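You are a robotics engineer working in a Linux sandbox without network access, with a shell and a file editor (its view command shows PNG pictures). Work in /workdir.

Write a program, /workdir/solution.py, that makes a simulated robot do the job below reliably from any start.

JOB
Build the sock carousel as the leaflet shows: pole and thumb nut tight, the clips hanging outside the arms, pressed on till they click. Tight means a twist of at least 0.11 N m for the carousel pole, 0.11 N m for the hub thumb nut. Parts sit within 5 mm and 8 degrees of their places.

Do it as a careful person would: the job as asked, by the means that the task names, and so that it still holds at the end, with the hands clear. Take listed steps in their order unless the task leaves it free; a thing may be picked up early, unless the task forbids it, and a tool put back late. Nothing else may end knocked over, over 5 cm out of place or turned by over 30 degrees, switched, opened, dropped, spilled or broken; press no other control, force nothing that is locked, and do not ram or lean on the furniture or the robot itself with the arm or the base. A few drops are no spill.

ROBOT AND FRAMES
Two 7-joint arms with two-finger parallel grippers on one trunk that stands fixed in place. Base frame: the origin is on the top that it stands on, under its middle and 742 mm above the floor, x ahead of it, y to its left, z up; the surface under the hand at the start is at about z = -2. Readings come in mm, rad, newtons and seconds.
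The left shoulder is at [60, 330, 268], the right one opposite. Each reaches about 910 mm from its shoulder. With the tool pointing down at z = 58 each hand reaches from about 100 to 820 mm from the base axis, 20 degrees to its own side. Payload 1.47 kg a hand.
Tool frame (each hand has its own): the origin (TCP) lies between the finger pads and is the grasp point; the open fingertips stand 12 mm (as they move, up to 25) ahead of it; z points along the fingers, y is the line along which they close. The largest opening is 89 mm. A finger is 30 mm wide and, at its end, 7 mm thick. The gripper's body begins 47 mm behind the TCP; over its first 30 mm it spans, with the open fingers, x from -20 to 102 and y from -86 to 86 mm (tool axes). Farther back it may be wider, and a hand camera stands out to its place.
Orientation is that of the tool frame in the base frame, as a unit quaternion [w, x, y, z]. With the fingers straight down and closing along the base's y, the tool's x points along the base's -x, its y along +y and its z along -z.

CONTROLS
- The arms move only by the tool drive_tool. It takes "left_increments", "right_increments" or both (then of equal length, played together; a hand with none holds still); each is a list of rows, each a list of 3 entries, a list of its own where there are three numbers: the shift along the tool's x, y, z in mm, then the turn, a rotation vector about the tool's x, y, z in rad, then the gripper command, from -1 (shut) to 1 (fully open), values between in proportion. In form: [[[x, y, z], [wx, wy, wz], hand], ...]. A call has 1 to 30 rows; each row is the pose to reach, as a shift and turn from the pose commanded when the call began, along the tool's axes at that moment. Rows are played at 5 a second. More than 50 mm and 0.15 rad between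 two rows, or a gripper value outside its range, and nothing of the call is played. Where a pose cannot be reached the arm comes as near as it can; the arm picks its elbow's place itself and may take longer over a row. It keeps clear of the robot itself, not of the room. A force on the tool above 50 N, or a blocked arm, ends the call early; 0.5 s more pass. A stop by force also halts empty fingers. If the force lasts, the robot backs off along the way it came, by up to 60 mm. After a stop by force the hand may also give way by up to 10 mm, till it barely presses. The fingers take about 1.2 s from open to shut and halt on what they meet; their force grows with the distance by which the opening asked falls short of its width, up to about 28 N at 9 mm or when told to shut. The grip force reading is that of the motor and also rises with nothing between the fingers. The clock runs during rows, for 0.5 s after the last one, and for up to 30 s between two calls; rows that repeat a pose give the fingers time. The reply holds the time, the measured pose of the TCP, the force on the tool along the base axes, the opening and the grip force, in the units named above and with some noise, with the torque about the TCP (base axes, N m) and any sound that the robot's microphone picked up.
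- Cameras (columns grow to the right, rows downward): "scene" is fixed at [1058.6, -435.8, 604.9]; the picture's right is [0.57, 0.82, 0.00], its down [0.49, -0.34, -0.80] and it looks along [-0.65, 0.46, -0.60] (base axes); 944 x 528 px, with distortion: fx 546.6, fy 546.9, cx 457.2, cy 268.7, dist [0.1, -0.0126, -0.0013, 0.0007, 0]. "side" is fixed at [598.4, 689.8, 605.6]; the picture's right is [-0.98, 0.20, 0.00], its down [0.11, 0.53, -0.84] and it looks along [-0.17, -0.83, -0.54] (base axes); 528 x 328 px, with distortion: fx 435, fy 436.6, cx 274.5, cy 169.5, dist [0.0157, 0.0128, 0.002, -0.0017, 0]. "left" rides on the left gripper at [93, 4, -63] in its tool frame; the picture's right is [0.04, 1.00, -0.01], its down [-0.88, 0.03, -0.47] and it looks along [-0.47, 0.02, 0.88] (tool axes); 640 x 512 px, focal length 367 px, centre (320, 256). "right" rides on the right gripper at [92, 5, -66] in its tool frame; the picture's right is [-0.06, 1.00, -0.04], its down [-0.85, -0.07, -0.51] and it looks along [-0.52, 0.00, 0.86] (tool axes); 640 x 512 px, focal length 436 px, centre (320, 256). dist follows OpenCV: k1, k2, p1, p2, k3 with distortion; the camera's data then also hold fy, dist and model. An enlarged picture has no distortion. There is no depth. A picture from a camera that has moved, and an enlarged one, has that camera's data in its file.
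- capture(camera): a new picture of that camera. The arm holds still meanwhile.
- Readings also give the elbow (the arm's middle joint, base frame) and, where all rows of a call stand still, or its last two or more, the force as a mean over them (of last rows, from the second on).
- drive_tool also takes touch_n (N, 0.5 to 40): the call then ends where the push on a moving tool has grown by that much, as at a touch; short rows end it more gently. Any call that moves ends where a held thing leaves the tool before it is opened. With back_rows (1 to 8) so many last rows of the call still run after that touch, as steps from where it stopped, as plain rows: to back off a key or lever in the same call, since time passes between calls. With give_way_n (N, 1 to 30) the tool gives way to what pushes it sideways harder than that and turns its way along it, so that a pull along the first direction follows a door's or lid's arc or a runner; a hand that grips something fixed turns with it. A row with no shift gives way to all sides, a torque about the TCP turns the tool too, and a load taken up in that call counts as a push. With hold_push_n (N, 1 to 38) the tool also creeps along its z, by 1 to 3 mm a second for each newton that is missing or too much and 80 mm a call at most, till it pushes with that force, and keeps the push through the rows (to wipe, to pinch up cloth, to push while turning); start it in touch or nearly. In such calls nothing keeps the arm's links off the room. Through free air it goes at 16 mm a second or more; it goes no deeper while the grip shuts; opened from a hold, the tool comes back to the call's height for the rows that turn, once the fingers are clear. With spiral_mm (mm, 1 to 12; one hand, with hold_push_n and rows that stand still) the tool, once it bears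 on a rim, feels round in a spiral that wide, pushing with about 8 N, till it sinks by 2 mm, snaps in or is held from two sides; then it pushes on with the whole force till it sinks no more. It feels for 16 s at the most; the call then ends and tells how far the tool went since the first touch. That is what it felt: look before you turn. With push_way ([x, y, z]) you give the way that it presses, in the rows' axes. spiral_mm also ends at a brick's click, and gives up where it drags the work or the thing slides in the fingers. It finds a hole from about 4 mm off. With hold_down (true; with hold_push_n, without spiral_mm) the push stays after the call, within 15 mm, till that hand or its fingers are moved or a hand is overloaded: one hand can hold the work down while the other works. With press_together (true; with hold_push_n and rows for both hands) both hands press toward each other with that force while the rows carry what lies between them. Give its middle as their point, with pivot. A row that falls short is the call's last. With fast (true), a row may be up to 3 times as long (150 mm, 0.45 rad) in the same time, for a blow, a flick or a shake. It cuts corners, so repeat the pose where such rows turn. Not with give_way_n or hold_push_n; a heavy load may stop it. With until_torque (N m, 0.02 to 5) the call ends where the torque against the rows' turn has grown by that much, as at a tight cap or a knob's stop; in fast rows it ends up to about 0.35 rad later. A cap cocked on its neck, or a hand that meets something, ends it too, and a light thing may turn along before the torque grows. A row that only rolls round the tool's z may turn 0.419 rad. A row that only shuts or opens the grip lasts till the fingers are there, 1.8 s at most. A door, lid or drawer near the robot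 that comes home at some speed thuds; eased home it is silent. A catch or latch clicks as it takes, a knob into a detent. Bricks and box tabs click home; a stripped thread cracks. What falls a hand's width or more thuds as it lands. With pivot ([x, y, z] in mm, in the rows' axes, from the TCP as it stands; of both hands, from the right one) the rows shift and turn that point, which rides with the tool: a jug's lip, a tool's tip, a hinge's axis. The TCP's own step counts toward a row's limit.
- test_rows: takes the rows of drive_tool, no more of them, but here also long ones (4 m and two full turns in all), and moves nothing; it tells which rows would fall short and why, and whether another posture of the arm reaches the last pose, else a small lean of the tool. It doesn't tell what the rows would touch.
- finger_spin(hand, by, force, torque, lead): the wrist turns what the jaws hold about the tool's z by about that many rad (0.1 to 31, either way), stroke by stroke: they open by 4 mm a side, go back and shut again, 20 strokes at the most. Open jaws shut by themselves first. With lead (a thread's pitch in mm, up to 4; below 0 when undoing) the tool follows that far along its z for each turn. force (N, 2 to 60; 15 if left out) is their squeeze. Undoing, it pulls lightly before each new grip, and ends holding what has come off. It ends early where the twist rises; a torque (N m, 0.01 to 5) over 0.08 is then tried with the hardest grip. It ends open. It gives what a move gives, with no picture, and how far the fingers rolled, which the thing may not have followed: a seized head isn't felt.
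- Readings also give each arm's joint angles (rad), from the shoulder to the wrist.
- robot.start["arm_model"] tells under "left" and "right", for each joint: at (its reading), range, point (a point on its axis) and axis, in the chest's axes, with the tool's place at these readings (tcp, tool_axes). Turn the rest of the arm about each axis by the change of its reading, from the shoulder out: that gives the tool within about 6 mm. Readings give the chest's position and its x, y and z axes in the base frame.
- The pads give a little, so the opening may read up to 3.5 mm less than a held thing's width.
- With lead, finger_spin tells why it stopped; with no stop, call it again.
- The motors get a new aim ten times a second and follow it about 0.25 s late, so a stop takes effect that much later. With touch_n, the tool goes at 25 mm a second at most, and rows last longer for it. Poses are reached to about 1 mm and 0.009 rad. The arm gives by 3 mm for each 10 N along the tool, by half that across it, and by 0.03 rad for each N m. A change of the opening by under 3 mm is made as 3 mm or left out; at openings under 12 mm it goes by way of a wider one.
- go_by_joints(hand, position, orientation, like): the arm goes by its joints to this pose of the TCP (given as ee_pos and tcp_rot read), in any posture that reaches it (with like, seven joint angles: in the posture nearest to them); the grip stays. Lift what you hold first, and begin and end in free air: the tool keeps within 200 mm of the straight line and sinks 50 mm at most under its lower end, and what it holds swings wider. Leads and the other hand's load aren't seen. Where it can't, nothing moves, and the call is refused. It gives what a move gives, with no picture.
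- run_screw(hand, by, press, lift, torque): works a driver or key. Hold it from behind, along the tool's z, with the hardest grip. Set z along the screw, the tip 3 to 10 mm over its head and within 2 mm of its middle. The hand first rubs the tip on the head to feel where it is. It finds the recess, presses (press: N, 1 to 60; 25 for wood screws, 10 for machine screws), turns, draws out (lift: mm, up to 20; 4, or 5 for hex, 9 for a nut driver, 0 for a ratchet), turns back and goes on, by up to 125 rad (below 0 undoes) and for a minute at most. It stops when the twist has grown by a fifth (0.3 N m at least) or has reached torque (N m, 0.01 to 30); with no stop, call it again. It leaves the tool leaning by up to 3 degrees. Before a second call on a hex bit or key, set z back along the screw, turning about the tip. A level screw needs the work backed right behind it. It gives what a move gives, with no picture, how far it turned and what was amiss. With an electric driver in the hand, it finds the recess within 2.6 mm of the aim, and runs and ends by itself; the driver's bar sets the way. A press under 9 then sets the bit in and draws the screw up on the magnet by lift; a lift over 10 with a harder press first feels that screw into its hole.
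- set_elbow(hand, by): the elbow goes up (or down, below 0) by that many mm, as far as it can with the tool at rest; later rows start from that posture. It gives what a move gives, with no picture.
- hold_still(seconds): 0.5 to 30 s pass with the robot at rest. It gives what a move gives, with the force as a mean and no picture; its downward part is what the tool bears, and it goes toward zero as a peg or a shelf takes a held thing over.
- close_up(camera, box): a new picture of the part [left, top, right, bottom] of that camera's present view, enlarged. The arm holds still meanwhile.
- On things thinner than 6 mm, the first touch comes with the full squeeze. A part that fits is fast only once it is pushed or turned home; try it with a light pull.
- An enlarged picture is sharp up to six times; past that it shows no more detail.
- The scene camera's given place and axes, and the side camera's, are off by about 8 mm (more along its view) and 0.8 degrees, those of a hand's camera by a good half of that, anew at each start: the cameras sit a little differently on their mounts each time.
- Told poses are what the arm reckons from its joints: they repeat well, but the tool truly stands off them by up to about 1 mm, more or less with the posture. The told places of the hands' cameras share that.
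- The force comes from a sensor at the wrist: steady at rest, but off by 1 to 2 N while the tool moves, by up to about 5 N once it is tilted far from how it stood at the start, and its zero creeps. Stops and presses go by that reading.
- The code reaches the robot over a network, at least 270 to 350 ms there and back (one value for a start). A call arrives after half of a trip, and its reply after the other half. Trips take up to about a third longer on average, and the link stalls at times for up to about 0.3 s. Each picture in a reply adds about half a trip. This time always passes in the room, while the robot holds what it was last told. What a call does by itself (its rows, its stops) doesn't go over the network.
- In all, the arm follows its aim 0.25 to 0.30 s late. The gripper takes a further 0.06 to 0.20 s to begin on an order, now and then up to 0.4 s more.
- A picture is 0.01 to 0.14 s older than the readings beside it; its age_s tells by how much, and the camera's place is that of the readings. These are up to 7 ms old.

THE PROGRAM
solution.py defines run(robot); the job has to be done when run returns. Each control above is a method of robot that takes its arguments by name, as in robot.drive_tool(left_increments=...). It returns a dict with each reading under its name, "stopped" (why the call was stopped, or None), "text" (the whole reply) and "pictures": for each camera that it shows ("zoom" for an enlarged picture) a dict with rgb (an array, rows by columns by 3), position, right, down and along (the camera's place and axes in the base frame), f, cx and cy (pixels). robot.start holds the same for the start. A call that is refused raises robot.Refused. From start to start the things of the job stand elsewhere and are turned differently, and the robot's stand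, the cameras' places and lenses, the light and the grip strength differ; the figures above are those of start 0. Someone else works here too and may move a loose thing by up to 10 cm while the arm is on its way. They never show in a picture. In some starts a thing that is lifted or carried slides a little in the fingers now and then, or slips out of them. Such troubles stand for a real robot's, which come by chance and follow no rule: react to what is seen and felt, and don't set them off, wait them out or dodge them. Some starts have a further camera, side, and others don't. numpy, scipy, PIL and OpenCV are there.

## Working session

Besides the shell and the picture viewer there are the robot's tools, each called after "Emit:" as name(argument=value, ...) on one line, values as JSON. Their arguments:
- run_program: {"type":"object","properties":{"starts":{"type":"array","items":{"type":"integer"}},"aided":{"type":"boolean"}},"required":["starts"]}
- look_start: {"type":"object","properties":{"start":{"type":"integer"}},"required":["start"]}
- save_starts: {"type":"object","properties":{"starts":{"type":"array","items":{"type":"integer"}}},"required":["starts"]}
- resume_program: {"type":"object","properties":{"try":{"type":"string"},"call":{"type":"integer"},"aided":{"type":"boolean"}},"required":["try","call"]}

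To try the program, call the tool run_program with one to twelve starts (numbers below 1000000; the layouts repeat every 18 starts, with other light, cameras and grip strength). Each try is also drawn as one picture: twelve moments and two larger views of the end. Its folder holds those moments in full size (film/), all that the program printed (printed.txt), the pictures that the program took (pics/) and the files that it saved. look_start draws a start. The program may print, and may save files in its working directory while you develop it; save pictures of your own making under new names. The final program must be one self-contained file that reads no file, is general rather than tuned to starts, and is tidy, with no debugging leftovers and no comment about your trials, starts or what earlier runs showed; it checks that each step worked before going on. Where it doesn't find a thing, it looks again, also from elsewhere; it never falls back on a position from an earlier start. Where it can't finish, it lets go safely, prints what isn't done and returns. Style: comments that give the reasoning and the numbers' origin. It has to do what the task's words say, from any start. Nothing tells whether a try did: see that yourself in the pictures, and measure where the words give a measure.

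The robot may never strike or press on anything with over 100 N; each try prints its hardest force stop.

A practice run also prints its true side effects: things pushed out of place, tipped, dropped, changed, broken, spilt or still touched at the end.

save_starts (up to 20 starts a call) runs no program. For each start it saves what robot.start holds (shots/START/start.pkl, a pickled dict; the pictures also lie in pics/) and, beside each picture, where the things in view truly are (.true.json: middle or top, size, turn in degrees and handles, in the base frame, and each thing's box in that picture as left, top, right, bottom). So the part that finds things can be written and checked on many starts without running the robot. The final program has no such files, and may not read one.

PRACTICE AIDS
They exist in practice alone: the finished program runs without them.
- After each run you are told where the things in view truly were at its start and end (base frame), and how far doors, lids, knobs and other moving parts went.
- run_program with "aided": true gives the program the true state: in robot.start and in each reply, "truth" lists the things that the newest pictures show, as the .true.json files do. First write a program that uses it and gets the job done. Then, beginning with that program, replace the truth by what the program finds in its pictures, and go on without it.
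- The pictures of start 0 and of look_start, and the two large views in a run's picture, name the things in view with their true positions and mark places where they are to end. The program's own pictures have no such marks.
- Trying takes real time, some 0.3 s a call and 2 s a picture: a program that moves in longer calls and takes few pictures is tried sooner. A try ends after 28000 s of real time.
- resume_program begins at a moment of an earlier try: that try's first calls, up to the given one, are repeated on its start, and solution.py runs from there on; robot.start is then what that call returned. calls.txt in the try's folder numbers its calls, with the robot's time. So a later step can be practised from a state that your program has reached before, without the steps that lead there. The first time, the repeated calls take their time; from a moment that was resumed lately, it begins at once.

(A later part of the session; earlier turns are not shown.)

```bash
cd /workdir && cat src/j_survey.py src/k_look.py
```

```text
# --------------------------------------------------------------------------
# The survey: the board, the camera's true place, and every part.
# --------------------------------------------------------------------------

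def nearest_views(views, point, count=4):
    """The views that show the point largest."""
    showing = [view for view in views if view.shows(point + 15 * np.array([EX, EY, -EX, -EY]), border=5).all()]
    return sorted(showing, key=lambda view: norm(view.eye - point) / view.f)[:count]


def grey_point(views):
    """Floor, table and leaflet are grey or white, so the middle tint of the dull pixels is the light's."""
    pixels = np.vstack([view.rgb[::4, ::4].reshape(-1, 3) for view in views]).astype(float)
    pixels = pixels[(pixels.min(1) > 50) & (pixels.max(1) < 245) & (pixels.max(1) < 1.4 * pixels.min(1))]
    return np.median(pixels / pixels.mean(1, keepdims=True), 0) if len(pixels) else 1.0


def mean_likeness(views, colour, points):
    values = [colour(view.sample(view.project(points)[None]))[0][view.shows(points)] for view in views]
    return np.concatenate(values + [[0]]).mean()


def overview(hand):
    """Looks over the whole table from high up, and finds the board and the leaflet roughly."""
    scene, side, views = hand.scene, np.sign(hand.chain.shoulder[1]), []
    hand.other.rest()
    for x, y in ((450, 550), (700, 330), (480, 300), (280, 220), (280, -130), (480, 0), (700, 0)):
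        views += hand.look_round(np.array([x, side * y, 0.0]), 580, 1, 78)
    if not views:
        raise Trouble("the hand can't look over the table")
    hand.white = grey_point(views)
    for view in views:
        view.white = hand.white
    score, board = (spots(views, wooden, (690, 252), [8], (450, 0), (650, 800), 1, 8, 1) + [(0, None)])[0]
    if score < 0.4:
        raise Trouble("the board is not to be seen")
    # The clips' rail tells the board's ends apart.
    half = np.array(list(itertools.product(range(80, 350, 6), range(-130, 130, 6), [50])))
    board = max(board, board @ turn(EZ, np.pi), key=lambda T: mean_likeness(views, teal, apply(T, half)))
    scene.board = board @ shift(-4, -19)
    scene.leaflet = find_leaflet(views, scene.board @ shift(z=-10), 6)
    scene.furniture = [box((-430, 430), (-150, 220), (0, 75)).placed(scene.board)]
    return views


def find_leaflet(views, beside, within):
    """The leaflet stands somewhere behind the board and faces it."""
    shape = Shape([leaflet_solid()], 10)
    guesses = [beside @ shift(x, y) @ turn(EZ, angle * DEG)
               for x in range(-120, 151, 45) for y in (190, 230, 270) for angle in range(-36, 25, 12)]
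    return best_fit(views, shape, guesses, 30, within, sigma=(50, 50, 5, 1e-3, 1e-3, 0.2))[1]


def recognise(kind, views, table, around, radius, most, within, others=()):
    """What may be parts of this kind within the radius: (support, pose), the likeliest first."""
    found, colour = [], kind.shape.colour
    for size, heights, poses in kind.lies:
        levels = np.add.outer(table, heights).ravel()
        for score, spot in spots(views, colour, size, levels, around, radius, most, 2.0, min(len(views), 2)):
            near = nearest_views(views, spot[:3, 3], 6)
            face = apply(spot, np.outer(np.linspace(-0.4, 0.4, 9) * size[0], EX))
            if score > 0.3 and mean_likeness(near, colour, face) > 0.25:
                sure, T = best_fit(near, kind.shape, [spot @ T for T in poses], 3.5 + min(size) / 12, within, others)
                found.append((sure + 0.3 * score, len(found), sure, T))
    return [entry[2:] for entry in sorted(found, reverse=True)]


def seen_alone(kind, view, point):
    """How sure one picture is of such a part near the point, and its pose there. Before
    the camera is calibrated the pictures disagree, and depths are off by centimetres."""
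    return (recognise(kind, [view], (-40, -20, 0, 20), point, 55, 2, 0.6) + [(0, None)])[0]


def find_hub(scene, views):
    """The orange disc that is most like the hub and least like the cover."""
    def vote(point):
        return max([2 * seen_alone(scene.kinds["hub"], view, point)[0] - seen_alone(scene.kinds["cover"], view, point)[0]
                    for view in nearest_views(views, point)] + [0])

    discs = spots(views, orange, [54], [10, 20, 30], scene.board[:3, 3], 450, 3, 3)
    if not discs:
        raise Trouble("the hub is not to be seen")
    return max((T[:3, 3] for _, T in discs), key=vote)


def calibrate(hand, views):
    """Finds the camera's true place and the kit's scale from pictures of the hub, which has the
    crispest edges. Near and far pictures tell the scale from a shift along the camera's axis.
    Returns the hub."""
    scene, kind = hand.scene, hand.scene.kinds["hub"]
    point, top = find_hub(scene, views), 2 * kind.shape.middle
    close = hand.look_round(point, 200, 4, 70, 55, roll=True) + hand.look_round(point, 300, 4, 50, 55, roll=True)
    alone = [(sure, view, T) for view in close for sure, T in [seen_alone(kind, view, point)] if sure > 0.6]
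    if len(alone) < 4:
        raise Trouble("the hub can't be seen from all round")
    # The camera is told to about 5 mm and half a degree.
    doubt = np.array([5, 5, 5, 0.01, 0.01, 0.01])

    def misses(x):
        """How far each picture's line of sight to the hub passes the point x[6:], with the camera moved by x[:6]."""
        return np.concatenate([0.3 * x[:6] / doubt] + [
            250 * (unit(apply(inv(view.T) @ T, top)) - unit(apply(inv(nudged(view.T, x[:6])), x[6:])))
            for _, view, T in alone])

    def moved(x):
        return nudged(T, x[6:12]) @ np.diag([1 + x[12]] * 3 + [1])

    def term(view):
        return view, kind.shape, lambda x: view.T @ inv(nudged(view.T, x[:6])) @ moved(x)

    def move_cameras(x):
        for view in views + close:
            view.T = nudged(view.T, x[:6])

    x = least_squares(misses, np.append(np.zeros(6), point), loss="soft_l1", x_scale=np.append(doubt, [5] * 3)).x
    T = pose(max(alone, key=lambda entry: entry[0])[2][:3, :3], x[6:]) @ shift(*-top)
    move_cameras(x)
    for some, first in ((close, 3), (close + nearest_views(views, point, 6), 0.8)):
        x = align([term(view) for view in some], [*doubt, 5, 5, 5, 0.1, 0.1, 0.1, 0.04], narrowing(first, 0.25) + [0.25])
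        T = moved(x)
        move_cameras(x)
    fix = inv(close[0].told) @ close[0].T
    note('cal', len(close), support(close, kind.shape, T, 0.3), fix[:3, 3], 'pole', 223 * scene.scale * norm(T[:3, 0]))
    if support(close, kind.shape, T, 0.3) < 0.55:
        raise Trouble("the pictures of the hub don't agree")
    hand.fix, hand.calibrated, scene.scale = fix, True, scene.scale * norm(T[:3, 0])
    scene.kinds = make_kinds(scene.scale)
    return Part(scene.kinds["hub"], frame(T[:3, 3], T[:3, 2], T[:3, 0]))


def find_base(scene, views):
    kind = scene.kinds["base"]
    for _, spot in spots(views, grey, kind.lies[0].size, [5, 15, 25], scene.board[:3, 3], 220, 2, 4, 1):
        T = fit(views, kind.shape, spot @ shift(z=-7), 15, 0.5, (15, 15, 15, FIXED, FIXED, FIXED))
        note('base', support(views, kind.shape, T), T[:3, 3])
        if support(views, kind.shape, T) > kind.proof:
            return T
    raise Trouble("the base is not to be seen")


def measure_fixtures(hand, views):
    """Fits the base, the board and the leaflet. The base gives the board's height best."""
    scene = hand.scene
    base, board = find_base(scene, views), Shape([s.scaled(scene.scale) for s in board_solids()], 4)
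    guesses = [pose(scene.board[:3, :3], (*T[:2, 3], base[2, 3])) @ turn(EZ, angle * DEG)
               for T in (base, scene.board) for angle in range(-6, 7, 2)]
    sure, scene.board = best_fit(views, board, guesses, 12, 0.7, sigma=(20, 20, FIXED, FIXED, FIXED, 0.1))
    if sure < 0.4:
        raise Trouble("the board is not as it should be")
    scene.leaflet = fit(views, Shape([leaflet_solid()], 10), scene.leaflet, 20, 1.5, (20, 20, 10, 0.03, FIXED, 0.1))
    scene.table = scene.board[2, 3] - 10.5
    # The leaflet has a flat foot behind it, and each of the robot's arms stands on a plate.
    scene.furniture = placed(board.solids, scene.board) + placed([leaflet_solid(), box(423, (0, 150), (0, 3))], scene.leaflet)
    scene.furniture += [box(130, 130, (-30, 0)).placed(shift(*arm.chain.shoulder[:2])) for arm in (hand, hand.other)]
    scene.parts.append(Part(scene.kinds["base"], base, "fitted"))


def vacant(scene, kind, T, without=()):
    """Whether a part at T would be another one than those that are known."""
    return all(norm(part.middle - apply(T, kind.shape.middle)) > 9 for part in scene.parts if part not in without)


def find_parts(scene, views, around, radius, level):
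    """Adds the missing parts that the views show within the radius, lying on or a little over the level.
    The kinds come in such an order that a place is taken before a likeness could claim it."""
    for kind in scene.kinds.values():
        if scene.lacks(kind.name):
            for sure, T in recognise(kind, views, level, around, radius, 2 * kind.count + 3, 0.5, scene.solids()):
                if (scene.lacks(kind.name) and sure > kind.proof and vacant(scene, kind, T)
                        and overlap(kind.shape, T, scene.solids()) < 3):
                    scene.parts.append(Part(kind, T))
                    note('found', kind.name, sure, scene.parts[-1].middle, T[2, 2])


def tour(hand, stops=((-300, -40), (-300, 130), (330, 30), (150, 40), (-60, 40))):
    """Three pictures of each of the stops, given as places on the board; by default they cover it and its margins."""
    return [view for x, y in stops for view in hand.look_round(apply(hand.scene.board, (x, y, 10)), 350, 3, 68)]


def survey(hand):
    """Finds everything, and returns the hand that is nearer to the board: it does the building."""
    scene = hand.scene
    views = overview(hand)
    if norm(hand.other.chain.shoulder - scene.board[:3, 3]) < norm(hand.chain.shoulder - scene.board[:3, 3]) - 50:
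        hand = hand.other
        views = overview(hand)
    views += tour(hand)
    scene.parts = [calibrate(hand, views)]
    measure_fixtures(hand, views)
    find_parts(scene, views, scene.board[:3, 3], 500, scene.table)
    return hand


# --------------------------------------------------------------------------
# How the parts go together, and close looks at them.
# --------------------------------------------------------------------------

# In the leaflet's order. parent: the kind that a part goes on. seats: its places there.
# entry: how high over its seat it first meets the parent. inside: the height under which it is
# surely in and not on the rim. feel: the push (N) that finding the way in may take; only the arms'
# pegs are a tight fit. capture: how far apart tries may lie without missing the way in.
Joint = namedtuple("Joint", "parent seats entry inside feel capture")
JOINTS = {"pole": Joint("base", [shift(z=25.8)], 14.1, 7.5, 3.0, 1.7),
          "hub": Joint("pole", [shift(z=169.5)], 53.5, 3.0, 3.0, 1.1),
          "arm": Joint("hub", [turn(EZ, k * np.pi / 3) @ shift(18, 0, 20) for k in range(6)], 16.0, 12.5, 9.0, 0.9),
          "cover": Joint("pole", [shift(z=199.5)], 23.5, 3.0, 3.0, 0.9),
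          "nut": Joint("pole", [shift(z=210.7)], 12.3, 10.7, 3.0, 1.1),
          "clip": Joint("arm", [shift(88, 0, 10)], 7.0, 4.0, 4.0, 0.9)}


def levelled(T):
    return frame(T[:3, 3], EZ, T[:3, 0])


def free_seats(scene, kind):
    """The places that are still open to a part of this kind: (parent, seat), and their upright poses."""
    joint, seats = JOINTS[kind.name], []
    for parent, seat in itertools.product(scene.having(joint.parent, "fitted"), joint.seats):
        seat = pose(seat[:3, :3], seat[:3, 3] * scene.scale)
        if not any(part.parent is parent and norm((part.seat - seat)[:3, 3]) < 1 for part in scene.built()):
            seats += [(parent, twin) for twin in kind.twins(seat)]
    return seats, [levelled(parent.T @ seat) for parent, seat in seats]


def close_views(hand, point, radius, without, nearest=230):
    """Three enlarged pictures of a point, from as near as the arm gets."""
    views = []
    for distance in (nearest, 340, 480):
        if len(views) < 3:
            views += hand.look_round(point, distance, 3 - len(views), 55, radius, without)
    if len(views) < 2:
        raise Trouble("the camera can't get a view")
    return views


def inspect(hand, part):
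    """Measures a part that lies loose or is in the other hand. A loose one that isn't there is struck off."""
    scene, kind = hand.scene, part.kind
    others, radius = scene.solids([part]), kind.shape.size / 2 + 14
    views = close_views(hand, part.middle, radius, [part])
    guesses = [part.T] + [shift(*3 * way) @ part.T for way in (*np.eye(3), *-np.eye(3))]
    if part.state == "loose":
        guesses += [T for _, T in recognise(kind, views, scene.table, part.middle, radius, 3, 0.4, others)
                    if vacant(scene, kind, T, [part])]
    _, T = best_fit(views, kind.shape, guesses, 3, 0.4, others)
    # Each of the arm's postures has a small error of its own, so the cameras may give a little.
    place = about(T, kind.shape.middle)
    T = place(align([(view, kind.shape, place) for view in views], (3, 3, 3, 0.1, 0.1, 0.1), narrowing(1.2, 0.3),
                    others, dict.fromkeys(views, 0.3)))
    sure = support(views, kind.shape, T, 0.4, others)
    note('inspect', kind.name, len(views), sure, 'moved', *apart(T, part.T), apply(T, kind.shape.middle), 'up', T[2, 2], LOOK(views, kind, T))
    if sure > kind.proof:
        part.T = T
        return
    if part.state == "loose":
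        strike_off(scene, part)
    raise Trouble(f"the {kind.name} is not where it was")


def strike_off(scene, part):
    scene.parts.remove(part)
    scene.last_seen = part.middle


def search(hand, name, thorough):
    """Looks for a missing part: round where it was last seen, on the carousel, along the board, and all round it."""
    scene, views = hand.scene, []
    if scene.last_seen is not None:
        point = np.append(scene.last_seen[:2], scene.table + 20)
        views += hand.look_round(point, 380, 5, 65)
        if not thorough:
            find_parts(scene, views, point, 200, scene.table)
    if scene.lacks(name):
        views += tour(hand)
        if not thorough:
            find_parts(scene, views, scene.board[:3, 3], 500, scene.table)
    for hub in scene.having("hub", "fitted") if scene.lacks(name) else ():
        find_parts(scene, hand.look_round(hub.middle, 300, 4, 55), hub.middle, 150, hub.middle[2] + 10)
    if scene.lacks(name):
        views += tour(hand, [(-500, -150), (-500, 100), (-400, 330), (-130, 430), (130, 430), (400, 330), (520, 100),
                             (450, -150), (150, -200), (-180, -200)])
        find_parts(scene, views, scene.board[:3, 3], 700, scene.table)
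    if not scene.having(name, "loose"):
        raise Trouble(f"a missing {name} is nowhere to be seen")


def refit_carousel(scene, views, sigma, first, facing=EX, hiding=()):
    """Fits the carousel as a whole: it may have shifted, and the hub with all that it carries may have
    turned and rocked. sigma is along facing, across it and up. Returns how many edges agree, of how many."""
    parts = scene.built()
    pivot = frame((scene.having("hub", "fitted") + parts)[0].middle, EZ, facing)

    def place(part):
        turns, T = part.kind.name in ("hub", "arm", "clip"), inv(pivot) @ part.T
        return lambda x: pivot @ pose(rot(x[3:] * turns), x[:3]) @ T

    known = [part for part in parts if part.state == "fitted"]
    others = dict(enumerate(scene.solids([part]) + list(hiding) for part in known for _ in views))
    x = align([(view, part.kind.shape, place(part)) for part in known for view in views], sigma, narrowing(first, 0.35), others)
    for part in parts:
        part.T = place(part)(x)
    counts = np.sum([edge_counts(views, part.kind.shape, part.T, 0.6, scene.solids([part]) + list(hiding))
                     for part in known], 0)
    note('  refit', x[:3], x[3:] / DEG, counts[0] / counts[1], int(counts[1]))
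    return counts


def find_turn(scene, views):
    """Finds how far the hub has spun, from its arms if it has any."""
    for hub in scene.having("hub", "fitted"):
        telling = scene.having("arm", "fitted") or [hub]
        span = 180 if 0 < len(scene.having("arm", "fitted")) < 6 else 30
        spins = [shift(*hub.middle) @ turn(EZ, angle * DEG) @ shift(*-hub.middle) for angle in range(-span, span, 2)]
        best = max(spins, key=lambda S: sum(support(views, part.kind.shape, S @ part.T, 1.5) for part in telling[:3]))
        for part in scene.built():
            if part.kind.name in ("hub", "arm", "clip"):
                part.T = best @ part.T


def measure_carousel(hand):
    """Measures where the carousel stands now, and checks the part that came last."""
    scene, sigma = hand.scene, (5, 5, 1, 0.03, 0.03, 0.2)
    base, = scene.having("base")
    for attempt in range(2):
        built = scene.built()
        top = np.append(base.T[:2, 3], max(s.high[2] for part in built for s in part.solids()) - 30)
        # Only the clips need the arms' far ends in the picture.
        wide = bool(scene.having("nut", "fast", "fitted"))
        views = close_views(hand, top, 135 if wide else 70, built, 270 if wide else 230)
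        # A pole that has just come is all that shows up there.
        if scene.having("pole", "set", "fast"):
            break
        before = [part.T for part in built]
        if not scene.having("nut", "fast") and np.divide(*refit_carousel(scene, views, sigma, 3)) > 0.5:
            break
        for part, T in zip(built, before):
            part.T = T
        find_turn(scene, views)
        if np.divide(*refit_carousel(scene, views, sigma, 6)) > 0.4:
            break
        if attempt:
            raise Trouble("the carousel is not as it was")
        # It has been shifted by more than a fit bridges, so look for its base from higher up.
        found = find_base(scene, hand.look_round(base.T[:3, 3], 480, 4, 55, without=built))
        move = shift(*(found - base.T)[:3, 3])
        for part in built:
            part.T = move @ part.T
    for part in built:
        if part.state != "fitted":
            check_seat(scene, views, part)
    if scene.having("pole", "fitted"):
        refit_carousel(scene, views, sigma, 2)
    # An arm has a little play in its socket, which tells at its pin.
    for arm in scene.having("arm", "fitted") if wide else ():
        arm.T = fit(views, arm.kind.shape, arm.parent.T @ arm.seat, 2, 0.5, (0.5, 1, 1, FIXED, 0.02, 0.02), scene.solids([arm]))


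def check_seat(scene, views, part):
    """Sees whether a part is down in its place, still stands high on it, or isn't there."""
    kind, joint, seat = part.kind, JOINTS[part.kind.name], part.parent.T @ part.seat
    guesses = [part.T] + [shift(z=z) @ seat for z in np.linspace(0, joint.entry, int(joint.entry / 4) + 2)]
    if kind.name == "hub":
        guesses += [seat @ turn(EZ, angle * DEG) for angle in (15, 30, 45)]
    if kind.name == "pole":
        # Until it is screwed on, it leans by a few degrees.
        guesses += [shift(z=4) @ seat @ turn(heading(angle * DEG), lean * DEG) for angle in range(0, 360, 45) for lean in (1.5, 4)]
    sure, T = best_fit(views, kind.shape, guesses, 3, 0.5, scene.solids([part]), (3, 3, 3, 0.05, 0.05, 0.1), True)
    off = inv(seat) @ T
    height, aside = off[2, 3], norm((apply(off, kind.shape.middle) - kind.shape.middle)[:2])
    angle = np.arccos(min(off[2, 2], 1)) if kind.round else apart(seat, T)[1]
    note('  seat', kind.name, part.state, sure, 'H', height, 'aside', aside, 'angle', angle / DEG, LOOK(views, kind, T))
    if sure < 0.8 * kind.proof or aside > 8 or angle > 15 * DEG:
        part.state = "loose"
        raise Trouble(f"the {kind.name} is not on its seat")
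    part.T = T
    if part.state == "fast":
        # Well within the 5 mm and 8 degrees that the job allows. The shiny pole's height is the least sure.
        if height > (4.5 if kind.name == "pole" else 2.5) or aside > 4 or angle > 6 * DEG:
            part.state = "loose" if kind.name in ("hub", "cover") else "set"
            raise Trouble(f"the {kind.name} is not right down")
        part.state, part.T = "fitted", frame(seat[:3, 3], EZ, T[:3, 0]) if kind.round else seat


def check_hold(hand, view):
    """Sees how the part sits in the fingers. The pads fix it across the jaws, but it may have slid or
    swung between them. Returns how far its seating end has moved since it was last seen."""
    kind, others, before = hand.load.kind, hand.scene.solids(), hand.T @ hand.hold
    pads = hand.T @ shift(z=tip_reach(hand.gap) - 6)

    def fitted(guess, first, sigma):
        def place(x):
            return nudged(pads, x) @ guess @ inv(pads) @ before

        T = place(align([(view, kind.shape, place)], (sigma, 0.3, sigma, 0.01, sigma / 25, 0.01), narrowing(first, 0.3), others))
        met, total = edge_counts([view], kind.shape, T, 0.3, others)
        # Of poses that fit alike, the one that has moved least is the likeliest.
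        return met / total - 0.004 * norm(apply(T - before, kind.shape.core)).mean(), total - met, T

    sure, missed, T = fitted(np.eye(4), 1.2, 0.5)
    slid = max((fitted(shift(x, 0, z) @ turn(EY, angle * DEG), 3.5, 4) for x, z in ((0, 0), (4, 4), (-4, -4))
                for angle in (0, -10, 10)), key=lambda found: found[0])
    has_slid = slid[0] > max(sure + 0.07, 0.4) and slid[1] < missed - 2
    note('  hold', kind.name, sure, int(missed), (inv(hand.T) @ T - hand.hold)[:3, 3], apart(T, before)[1] / DEG, 'SLID' if has_slid else 'slid', slid[0], int(slid[1]), (inv(hand.T) @ slid[2] - hand.hold)[:3, 3], apart(slid[2], before)[1] / DEG, LOOK([view], kind, slid[2] if has_slid else T))
    if has_slid:
        sure, _, T = slid
    # Against a background of its own colour the part can't be made out; then it is taken to sit as it did.
    if sure > 0.3:
        hand.hold = inv(hand.T) @ T
    return apart(before, hand.T @ hand.hold)[0]
```

```bash
cd /workdir && cat src/l_handle.py src/m_join.py
```

```text
# --------------------------------------------------------------------------
# Taking, passing and setting down parts.
# --------------------------------------------------------------------------

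def approach(station, T):
    """Travels to the pose T close to a station, in that station's posture."""
    (q,), _ = station.hand.chain.solve(T, [station.q])
    if not station.hand.go(q):
        raise Trouble("there is no free way for the arm")


def grasp_now(hand):
    return Grasp(inv(hand.hold), hand.gap + 1, 0)


def look_at_load(hand):
    shape = hand.load.kind.shape
    return hand.snap(apply(hand.T @ hand.hold, shape.middle), shape.size / 2 + 8)


def seize(station, part):
    """Shuts the fingers on the part, after a last look that it is still there."""
    hand, shape, tool = station.hand, part.kind.shape, station.tool
    note('seize', part.kind.name, hand.name, 'cost', station.cost, 'grasp', station.grasp.T[:3, 3], station.grasp.T[:3, 2], station.grasp.T[:3, 0], 'w', station.grasp.width, 'tool z', tool[:3, 2])
    hand.jaws(station.opening)
    approach(station, tool @ shift(z=-BACK))
    if hand.calibrated:
        view, others = hand.snap(part.middle, shape.size / 2 + 8), hand.scene.solids([part])
        T = fit([view], shape, part.T, 1.5, 0.5, (1, 1, 1, 0.01, 0.01, 0.01), others)
        met, total = edge_counts([view], shape, T, 0.5, others)
        note('  still there', met / total, int(total), (T - part.T)[:3, 3])
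        if total > 30 and met / total < 0.7 * part.kind.proof:
            raise Trouble(f"the {part.kind.name} has been moved")
    # The force reading is off by up to 2 N while the tool moves, so 5 N is a real touch.
    if not hand.slide(tool @ shift(z=-15), 10, touch_n=5)["stopped"]:
        hand.slide(tool, 3, touch_n=5)
    short = (inv(hand.T) @ tool)[:3, 3]
    if norm(short) < 2.5:
        hand.jaws(0)
    note('  shut', short, 'gap', hand.gap, hand.force)
    # The pads give by up to 3.5 mm.
    if not station.grasp.width - 4.5 < hand.gap < station.grasp.width + 1.5:
        withdraw(hand, station.opening)
        raise Trouble(f"the fingers did not get the {part.kind.name}")
    hand.load, hand.hold, part.state = part, shift(short[0], 0, short[2]) @ inv(station.grasp.T), "held"


def withdraw(hand, opening):
    hand.jaws(opening)
    hand.slide(hand.aim @ shift(z=-BACK), 12)


def let_go(hand, state):
    hand.release(state)
    withdraw(hand, hand.gap + PLAY + 1)


def final_grasps(hand, kind):
    """A choice of the grasps with which the hand can set such a part on a free seat."""
    goals, found = free_seats(hand.scene, kind)[1], []
    for batch in batches(kind):
        if len(found) < len(batch):
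            found += best_of_each(stations(hand, batch, goals, hand.scene.solids(), JOINTS[kind.name].entry + HOVER))
    return [Grasp(s.grasp.T, s.grasp.width, s.cost) for s in found]


def straight_on(hand, part, play=PLAY):
    return direct(hand, part, free_seats(hand.scene, part.kind)[1], JOINTS[part.kind.name].entry + HOVER, play)


def first_grasp(hand, part):
    """Where to take a loose part. If the builder can't take it straight to its seat, because of how or where
    it lies, it goes by way of the other hand; failing that, it is taken anyhow and laid somewhere better."""
    station = straight_on(hand, part) or straight_on(hand, part, PLAY / 2)
    if station:
        return station
    kind, solids, finals = part.kind, hand.scene.solids([part]), final_grasps(hand, part.kind)
    # In a tight spot the jaws may come a little askew or aside; they square the part up as they shut.
    place = about(part.T, kind.shape.middle)
    askew = [place(np.array([0, y, z, roll, 0, 0]))
             for y, z in ((0, 0), (3, 0), (-3, 0), (0, 3), (0, -3)) for roll in (0, -0.2, 0.2)]
    for poses, play in ((kind.twins(part.T), PLAY), (kind.twins(part.T), PLAY / 2), (askew, PLAY)):
        anyhow = []
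        for picker in (hand.other, hand):
            picks = best_of_each([s for batch in batches(kind) for s in stations(picker, batch, poses, solids, LIFT, play)])
            for station in picks[::1 + len(picks) // 8]:
                if passing(picker, kind, station.grasp, finals, hand):
                    return station
            anyhow += picks[:1]
        if anyhow:
            return min(anyhow, key=lambda station: station.cost)
    raise Trouble(f"there is no way to take the {kind.name}")


def next_part(hand, name):
    """The loose part to take next: none that lies under another or has just made trouble, and
    the awkward ones while most seats are free, as long as they can go straight on."""
    def unready(part):
        others = [s for other in hand.scene.parts if other is not part and other.state == "loose" for s in other.solids()]
        return part.tries // 2 + any(overlap(part.kind.shape, shift(z=z) @ part.T, others) > 2 for z in (6, 12, 20, 30))

    loose = hand.scene.having(name, "loose")
    ready = sorted((part for part in loose if unready(part) == min(map(unready, loose))),
                   key=lambda part: (round(part.T[2, 2]), -norm(part.middle - hand.chain.shoulder)))
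    return next((part for part in ready if len(ready) > 1 and straight_on(hand, part)), ready[0])


def pick_up(hand, name):
    part = next_part(hand, name)
    part.tries += 1
    inspect(hand, part)
    station = first_grasp(hand, part)
    station.hand.other.rest()
    seize(station, part)
    part.taken_from = part.T
    if station.hand.slide(raised(station.hand, station.hand.aim, LIFT), 10)["stopped"]:
        station.hand.still()
        let_go(station.hand, "loose")
        raise Trouble(f"the {name} is caught on something")


def hand_over(giver, builder):
    """Passes the part to the other hand, or where that can't be done, lays it within the reach of both."""
    part = giver.load
    pair = passing(giver, part.kind, grasp_now(giver), final_grasps(builder, part.kind), builder)
    if not pair:
        return set_down(giver, elsewhere=True)
    giver.other.rest()
    approach(pair[0], pair[0].tool)
    if giver is builder:
        check_hold(giver, look_at_load(giver))
    part.T = giver.T @ giver.hold
    if giver is not builder:
        inspect(builder, part)
        giver.hold = inv(giver.T) @ part.T
    seize(pair[1]._replace(tool=part.T @ pair[1].grasp.T), part)
    let_go(giver, "held")
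    giver.rest()


def clear_spots(hand):
    """Poses for laying the held part on the board or between it and the leaflet: as it lay before, or with
    the fingers pointing down. The best have room all round, also from the carousel, and both hands reach them."""
    scene, part, poses, costs = hand.scene, hand.load, [], []
    for x, y in itertools.product(range(-320, 321, 40), (-40, -5, 30, 65, 95, 215)):
        spot = apply(scene.board, (x, y, 0 if y < 150 else scene.table - scene.board[2, 3]))
        cost = (max(max(norm((spot - each.chain.shoulder)[:2]) for each in (hand, hand.other)) - 620, 0) / 4
                + max(200 - norm(spot - scene.having("base")[0].middle), 0) / 4
                - min([s.distance(spot + 10 * EZ) for s in scene.solids() if s.high[2] > spot[2] + 2] + [70]))
        for (extra, R), angle in itertools.product(((0, part.taken_from), (30, turn(EX, np.pi) @ hand.hold)), range(0, 360, 90)):
            T = shift(*spot) @ turn(EZ, angle * DEG) @ pose(R[:3, :3]) @ shift(*-part.kind.shape.middle)
            poses.append(shift(z=spot[2] - apply(T, part.kind.shape.core)[:, 2].min()) @ T)
            costs.append(cost + extra)
    return [poses[k] for k in np.argsort(costs)]


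def set_down(hand, elsewhere=False):
    """Puts the part back where it came from, or else on a clear spot."""
    part, spots_ = hand.load, clear_spots(hand)
    for some in ([] if elsewhere else [part.taken_from], spots_[:12], spots_[12:60], spots_[60:300]):
        for station in stations(hand, [grasp_now(hand)], [shift(z=4) @ T for T in some], hand.scene.solids(), BACK)[:1]:
            note('set down', part.kind.name, hand.name, station.tool[:3, 3])
            hand.other.rest()
            approach(station, raised(hand, station.tool, BACK))
            hand.slide(shift(z=-8) @ station.tool, 3, touch_n=4)
            return let_go(hand, "loose")
    raise Trouble(f"there is no place for the {part.kind.name}")


# --------------------------------------------------------------------------
# Putting a part on, and making it fast.
# --------------------------------------------------------------------------

HOVER = 25.0        # a part arrives this far over what it goes on
FIRM = 38.0         # N; push fits take up to about 35 N, and the robot stops itself at 50 N
TIGHT = 0.18        # N m; the job's 0.11 with a good margin, far from stripping a thread
ENOUGH = 0.115      # N m; and the nut's twist later passes through the pole's thread too

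# Where to try for the way in, in steps of a joint's capture: along the camera's line of sight, which
# one picture tells worst, and across it.
TRIES = [(0, 0), (1, 0), (-1, 0), (0, 1), (0, -1), (2, 0), (-2, 0), (1, 1), (-1, -1), (1, -1), (-1, 1), (3, 0), (-3, 0)]


def clicked(hand):
    return "snap" in hand.heard or "click" in hand.heard


def yielding(hand, lean=0.0):
    """The shift that takes the sideways force off, or all but lean times the push. The base stands loose and
    tips at 3.5 N sideways at the hub's height, and the arm yields about 0.25 mm to a newton."""
    force = hand.force - hand.zero
    return shift(*0.25 * (force + lean * force[2])[:2])


def push(hand, floor, limit, lean=0.0):
    """Lowers the tool step by step until it bears with limit N, is down to the height floor, or something clicks."""
    for _ in range(45):
        load = (hand.force - hand.zero)[2]
        note('    .', hand.T[2, 3] - floor, hand.force - hand.zero)
        if load > limit or hand.T[2, 3] < floor or clicked(hand):
            return
        # Against something firm the push grows by 1.5 to 3 N for each millimetre.
        down = np.clip((limit - load) / 2 + 0.5, 1.2, 3)
        if hand.slide(shift(z=-down) @ yielding(hand, lean) @ hand.aim, bearing=True)["stopped"]:
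            return


def ease(hand):
    """Takes the push off without leaving the spot."""
    hand.slide(hand.T, 5, bearing=True)


def inward(seat):
    """An arm's pin lies 38 mm outside the base's rim and 225 mm over it. A push that leans in by
    this much points at the rim, so that it can't tip the carousel."""
    return -0.16 * seat[:3, 0]


def sight(hand, parent, seat):
    """Brings the part close over its seat, lining the two up in the same pictures. Returns the tool's pose for the seat."""
    scene, name = hand.scene, hand.load.kind.name
    entry = JOINTS[name].entry * scene.scale
    # One picture places the hub in all three directions and an arm's end at its known height,
    # but a plain stud or spindle only across the line of sight.
    sigma = {"arm": (1, 1, 0.5, 0.01, 0.01, 0.03), "clip": (1, 1, *[FIXED] * 4)}.get(name, (FIXED, 1, *[FIXED] * 4))
    for _ in range(3):
        hand.slide(shift(z=entry + 6) @ levelled(parent.T @ seat) @ inv(hand.hold), 10)
        view = look_at_load(hand)
        moved = check_hold(hand, view)
        refit_carousel(scene, [view], sigma, 1.5, view.eye - (parent.T @ seat)[:3, 3],
                       placed(hand.load.kind.solids, hand.T @ hand.hold))
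        if moved < 1.5:
            break
    return levelled(parent.T @ seat) @ inv(hand.hold)


def feel_in(hand, parent, seat, tries):
    """Lowers the part until it is in. Where it lands on a rim, it is raised and tried a little aside."""
    joint, scale = JOINTS[hand.load.kind.name], hand.scene.scale
    tool = sight(hand, parent, seat)
    axes = frame(tool[:3, 3], EZ, (tool @ hand.mount - parent.T @ seat)[:3, 3])[:3, :2] * joint.capture
    height = joint.entry * scale
    for offset in tries:
        for over in (3.5, 2):
            hand.slide(shift(*axes @ offset + (height + over) * EZ) @ tool)
        hand.tare()
        push(hand, tool[2, 3] + 0.5, joint.feel)
        height = hand.T[2, 3] - tool[2, 3]
        note('  try', offset, 'H', height, 'of', joint.entry * scale, hand.force - hand.zero, 'at', (hand.T - tool)[:3, 3] @ axes / joint.capture)
        if height < joint.inside * scale:
            return tool
        ease(hand)
        hand.slide(shift(z=3) @ hand.aim)
    hand.slide(shift(z=joint.entry * scale + 6 - height) @ hand.aim, 10)
    return None


def put_on(hand):
    """Carries the part to a free seat and sets it on; or passes it on, if it isn't held right for that."""
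    scene, part = hand.scene, hand.load
    name, lift = part.kind.name, JOINTS[part.kind.name].entry + HOVER
    check_hold(hand, look_at_load(hand))
    seats, goals = free_seats(scene, part.kind)
    for _ in range(3):
        found = stations(hand, [grasp_now(hand)], [shift(z=1) @ T for T in goals], scene.solids(), lift)
        if not found:
            return hand_over(hand, hand)
        note('put', name, found[0].cost, 'tool z', found[0].tool[:3, 2], 'q', found[0].q)
        approach(found[0], shift(z=lift) @ found[0].tool)
        if check_hold(hand, look_at_load(hand)) < 2:
            break
    part.parent, part.seat = seats[found[0].target]
    tool = feel_in(hand, part.parent, part.seat, TRIES[:5])
    if tool is None:
        tool = feel_in(hand, part.parent, part.seat, TRIES)
    if tool is None:
        hand.slide(shift(z=HOVER) @ hand.aim, 10)
        raise Trouble(f"the {name} does not find its way on")
    if name == "arm":
        # Half way in, the peg holds the arm; a harder push would swing it in the fingers.
        push(hand, tool[2, 3] + 7, 16)
    if name == "clip":
        push(hand, tool[2, 3] - 5, 26, inward(part.parent.T))
    note('  on', name, 'H', hand.T[2, 3] - tool[2, 3], hand.force - hand.zero, hand.heard)
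    ease(hand)
    let_go(hand, "fast" if name in ("hub", "cover") or (name == "clip" and clicked(hand)) else "set")


def from_above(hand, part, T, width, play, rolls):
    """The stations for fingers that point straight down, with their tips at T."""
    grasps = [Grasp(shift(z=tip_reach(width)) @ turn(EX, np.pi) @ turn(EZ, roll * DEG), width, 0) for roll in rolls]
    found = stations(hand, grasps, [T], hand.scene.solids(hand.scene.built()), LIFT, play)
    if not found:
        raise Trouble(f"the hand can't get over the {part.kind.name}")
    return found


def press_home(hand, part):
    """Presses an arm or a clip down with the shut fingers, over its peg or pin."""
    scale, seat = hand.scene.scale, levelled(part.parent.T @ part.seat)
    if part.kind.name == "arm":
        # 7 mm out from the peg, the 30 mm wide fingers still cover it and miss the spindle.
        station, lean = from_above(hand, part, seat @ shift(7, 0, 10 * scale), 0, 0, (0, 180))[0], 0.0
    else:
        station, lean = from_above(hand, part, seat @ shift(z=13 * scale), 0, 0, (90, 270))[0], inward(seat)
    hand.jaws(0)
    approach(station, shift(z=LIFT) @ station.tool)
    for over in (12, 4):
        hand.slide(shift(z=np.clip((part.T - seat)[2, 3], 0, 16) + over) @ station.tool, 15)
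    hand.tare()
    push(hand, station.tool[2, 3] - 8, FIRM, lean)
    note('  pressed', part.kind.name, 'H', hand.T[2, 3] - station.tool[2, 3], hand.force - hand.zero, hand.heard)
    firm = clicked(hand) or (hand.force - hand.zero)[2] > FIRM
    ease(hand)
    hand.slide(shift(z=LIFT) @ hand.aim, 15)
    if not firm:
        raise Trouble(f"the fingers missed the {part.kind.name}")
    part.state = "fast"


def screw_tight(hand, part):
    """Takes the pole or the nut from above, runs it down its thread and tightens it."""
    measure_carousel(hand)
    scale, seat = hand.scene.scale, levelled(part.parent.T @ part.seat)
    # The pole is taken by the top 11 mm of its thick part, which keeps the spindle off the palm.
    width, tips = np.multiply((18, 158.5) if part.kind.name == "pole" else (30, 6), scale)
    found = from_above(hand, part, shift(z=(part.T - seat)[2, 3] + tips) @ seat, width, 24, range(0, 360, 30))
    # The wrist needs room to roll the way that tightens.
    forward = np.sign(hand.chain.axis[6] @ hand.chain.tool[:3, 2])
    station = min(found, key=lambda s: s.cost + abs(s.q[6] * forward + 0.8))
    hand.jaws(station.opening)
    approach(station, shift(z=LIFT + 30) @ station.tool)
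    hand.slide(shift(z=15) @ station.tool, 10, touch_n=5)
    hand.slide(station.tool, 5, touch_n=5)
    tight = False
    # The nut takes seven turns of its 1.25 mm thread, and one call makes two and a half.
    for _ in range(7 if apart(hand.T, station.tool)[0] < 3 else 0):
        reply = hand.call("finger_spin", hand=hand.name, by=16, force=20, torque=0.08, lead=1.25)
        note('  spin', reply["stopped"], reply.get('fingers rolled'), (hand.T - station.tool)[:3, 3], hand.q[6])
        hand.take_aim()
        hand.jaws(width + PLAY)
        if reply["stopped"]:
            hand.slide(pose(station.tool[:3, :3], hand.T[:3, 3]))
            tight = tighten(hand, width)
            if tight:
                break
    hand.slide(shift(z=LIFT + 30) @ hand.aim, 15)
    if not tight:
        raise Trouble(f"the {part.kind.name} does not come tight")
    part.state = "fast"


def tighten(hand, width):
    """Turns on in small steps until the twist, read at rest, is TIGHT, or else for as long as
    the fingers take to slip, as they do on the thin pole. Tells whether the twist was ENOUGH."""
    hand.still(3)
    hand.tare()
    idle, twists = hand.torque[2], []
    hand.jaws(0)
    # By its own weight the base holds little more than the twist that is asked, so press it down.
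    push(hand, hand.T[2, 3] - 3, 8)
    for _ in range(18):
        hand.slide(yielding(hand) @ hand.aim @ turn(EZ, 0.07), bearing=True)
        twists.append(hand.torque[2] - idle)
        # Single readings scatter by 0.03 N m.
        twist = np.median(twists[-5:])
        if twist > TIGHT and len(twists) > 4:
            break
    note('    twist', ' '.join('%.2f' % t for t in twists), hand.force - hand.zero)
    ease(hand)
    hand.jaws(width + PLAY)
    return twist > ENOUGH
```

```bash
cd /workdir && cat src/n_build.py; cat exp/real.py dev/note.py
```

```text
# --------------------------------------------------------------------------
# The job.
# --------------------------------------------------------------------------

def advance(hand, name, setbacks):
    """Takes the next step toward one more fitted part of this kind, from however things stand."""
    scene = hand.scene
    if scene.having(name, "fast"):
        measure_carousel(hand)
    elif scene.having(name, "set"):
        (screw_tight if name in ("pole", "nut") else press_home)(hand, scene.having(name, "set")[0])
    elif hand.load is not None:
        put_on(hand)
    elif hand.other.load is not None:
        hand_over(hand.other, hand)
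    elif scene.having(name, "loose") and not (scene.lacks(name) and setbacks < 2):
        pick_up(hand, name)
    else:
        search(hand, name, setbacks > 2)


def recover(hand):
    """After a setback: empties the hands and looks at the carousel again."""
    scene = hand.scene
    for each in (hand, hand.other):
        if each.load is not None:
            set_down(each)
    hand.other.rest()
    measure_carousel(hand)
    # What was let go in the air is no longer there.
    for part in [part for part in scene.parts if part.state == "loose" and part.middle[2] > scene.table + 60]:
        strike_off(scene, part)


def add_part(hand, name):
    """Fits one more part of this kind. A part takes about six steps; six setbacks with one are the limit."""
    wanted, setbacks, upset = len(hand.scene.having(name, "fitted")) + 1, 0, False
    for _ in range(40):
        try:
            if upset:
                recover(hand)
            else:
                advance(hand, name, setbacks)
            upset = False
        except (Trouble, hand.robot.Refused) as trouble:
            print(f"Setback: {trouble}.")
            setbacks, upset = setbacks + 1, True
            if setbacks > 6:
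                raise
        if len(hand.scene.having(name, "fitted")) == wanted:
            return
    raise Trouble(f"the {name} gets no nearer to its place")


def build(hand):
    for attempt in range(3):
        try:
            hand = survey(hand)
            measure_carousel(hand)
            break
        except Trouble as trouble:
            print(f"Setback: {trouble}.")
            if attempt == 2:
                raise
    for name in JOINTS:
        for _ in range(hand.scene.kinds[name].count):
            add_part(hand, name)
            note('== done', name, CLOCK())


def run(robot):
    scene = Scene()
    right, left = Hand(robot, "right", scene), Hand(robot, "left", scene)
    right.other, left.other = left, right
    try:
        build(right)
        print("The carousel is built.")
    except (Trouble, robot.Refused) as trouble:
        counts = {name: scene.kinds[name].count - len(scene.having(name, "fitted")) for name in JOINTS}
        print(f"Not finished: {trouble}. Not fitted:", ", ".join(f"{n} x {name}" for name, n in counts.items() if n))
    for hand in (right, left):
        try:
            if hand.load is not None:
                set_down(hand)
            hand.rest()
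        except (Trouble, robot.Refused) as trouble:
            print(f"The {hand.name} hand stays where it is: {trouble}.")
import time
_build=build; _survey=survey; _add=add_part
DEV['dir']=''
def NOTE(x):
    with open('log.txt','a') as f: f.write(x+'\n')
_print=print
def print(*a):
    x=' '.join(map(str,a)); NOTE(x+' c%d'%DEV['calls'])
    if x[0]!=' ': _print(x[:110].replace('Setback: ',''))
def survey(hand):
    DEV['hand']=hand; DEV['t0']=time.time(); DEV['hand']=_survey(hand); return DEV['hand']
_call=Hand.call
def call(self,control,**k):
    r=_call(self,control,**k); DEV['t']=r['t']
    if r['stopped'] and control!='finger_spin': print('  STOP',control,r['stopped'],self.T[:3,3].round(),self.force)
    if r.get('heard'): print('  HEARD',r['heard'])
    return r
Hand.call=call
def CLOCK(): return 't %d real %d'%(DEV['t'],time.time()-DEV['t0'])
_LOOK=LOOK; _init=Hand.__init__
class Spy:
    def __init__(s,r): s.r=r; DEV['calls']=0
    def __getattr__(s,n):
        f=getattr(s.r,n)
        if n in('start','Refused'): return f
        def g(**k):
            DEV['calls']+=1; r=f(**k)
            if n in('capture','close_up'): DEV['truth']=r.get('truth')
            return r
        return g
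NAMES={'arm hub':'hub','hub cover':'cover','carousel arm':'arm','carousel pole':'pole','hub thumb nut':'nut','sock clip':'clip'}
def LOOK(views,kind,T):
    m=apply(T,kind.shape.middle); tr=[t for t in DEV.get('truth') or [] if NAMES.get(t['name'])==kind.name]; x=''
    if tr: t=min(tr,key=lambda t:norm(m-t['centre'])); x=' E%s %d/%d'%(np.round(m-t['centre'],1),np.arccos(np.clip(T[2,2],-1,1))/DEG+.5,t['tilt'])
    return _LOOK(views,kind,T)+' c%d'%DEV['calls']+x
_run0=run
def run(robot): _run0(Spy(robot))
def note(*a):
    def f(x):
        if isinstance(x,(float,np.floating)): return '%.2f'%x if abs(x)<10 else '%.1f'%x
        if isinstance(x,np.ndarray): return '['+' '.join('%.1f'%v for v in x.ravel())+']'
        if isinstance(x,(list,tuple)): return '('+' '.join(f(v) for v in x)+')'
        return str(x)
    NOTE(' '.join(f(x) for x in a))
NOTE=print

DEV=dict(n=0,dir=None)
def LOOK(views,kind,T):
    import pickle
    if DEV['dir'] is None: return ''
    DEV['n']+=1
    P=[dict(jpg=cv2.imencode('.jpg',v.rgb,[cv2.IMWRITE_JPEG_QUALITY,97,cv2.IMWRITE_JPEG_SAMPLING_FACTOR,cv2.IMWRITE_JPEG_SAMPLING_FACTOR_444])[1],position=v.told[:3,3],along=v.told[:3,2],right=v.told[:3,0],f=v.f,cx=v.centre[0],cy=v.centre[1],white=v.white,T=v.T,blockers=[(s.T,s.half,s.round) for s in v.blockers]) for v in views]
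    pickle.dump((P,kind.name,T,STATE(DEV['hand'])),open(DEV['dir']+'look%d.pkl'%DEV['n'],'wb'))
    return '#%d'%DEV['n']
def STATE(h):
    sc=h.scene; ix=lambda p: None if p is None or p not in sc.parts else sc.parts.index(p)
    return dict(sc={k:getattr(sc,k) for k in ('scale','table','board','leaflet')},furniture=[(s.T,s.half,s.round) for s in sc.furniture],main=h.name,
        parts=[(p.kind.name,p.T,p.state,ix(p.parent),p.seat,p.taken_from) for p in sc.parts],
        hands={x.name:dict({k:getattr(x,k) for k in ('T','q','gap','grip','fix','white','hold','calibrated','mount','aim')},load=ix(x.load)) for x in (h,h.other)})
def RESTORE(st,sc,hands=()):
    sc.__dict__.update(st['sc']); sc.kinds=make_kinds(sc.scale); sc.furniture=[Solid(*x) for x in st['furniture']]
    sc.parts=[Part(sc.kinds[p[0]],p[1],p[2]) for p in st['parts']]
    for p,x in zip(sc.parts,st['parts']): p.parent,p.seat,p.taken_from=None if x[3] is None else sc.parts[x[3]],x[4],x[5]
    for h in hands:
        h.__dict__.update(st['hands'][h.name]); h.load=None if h.load is None else sc.parts[h.load]
    return sc
def CLOCK(): return ''
```

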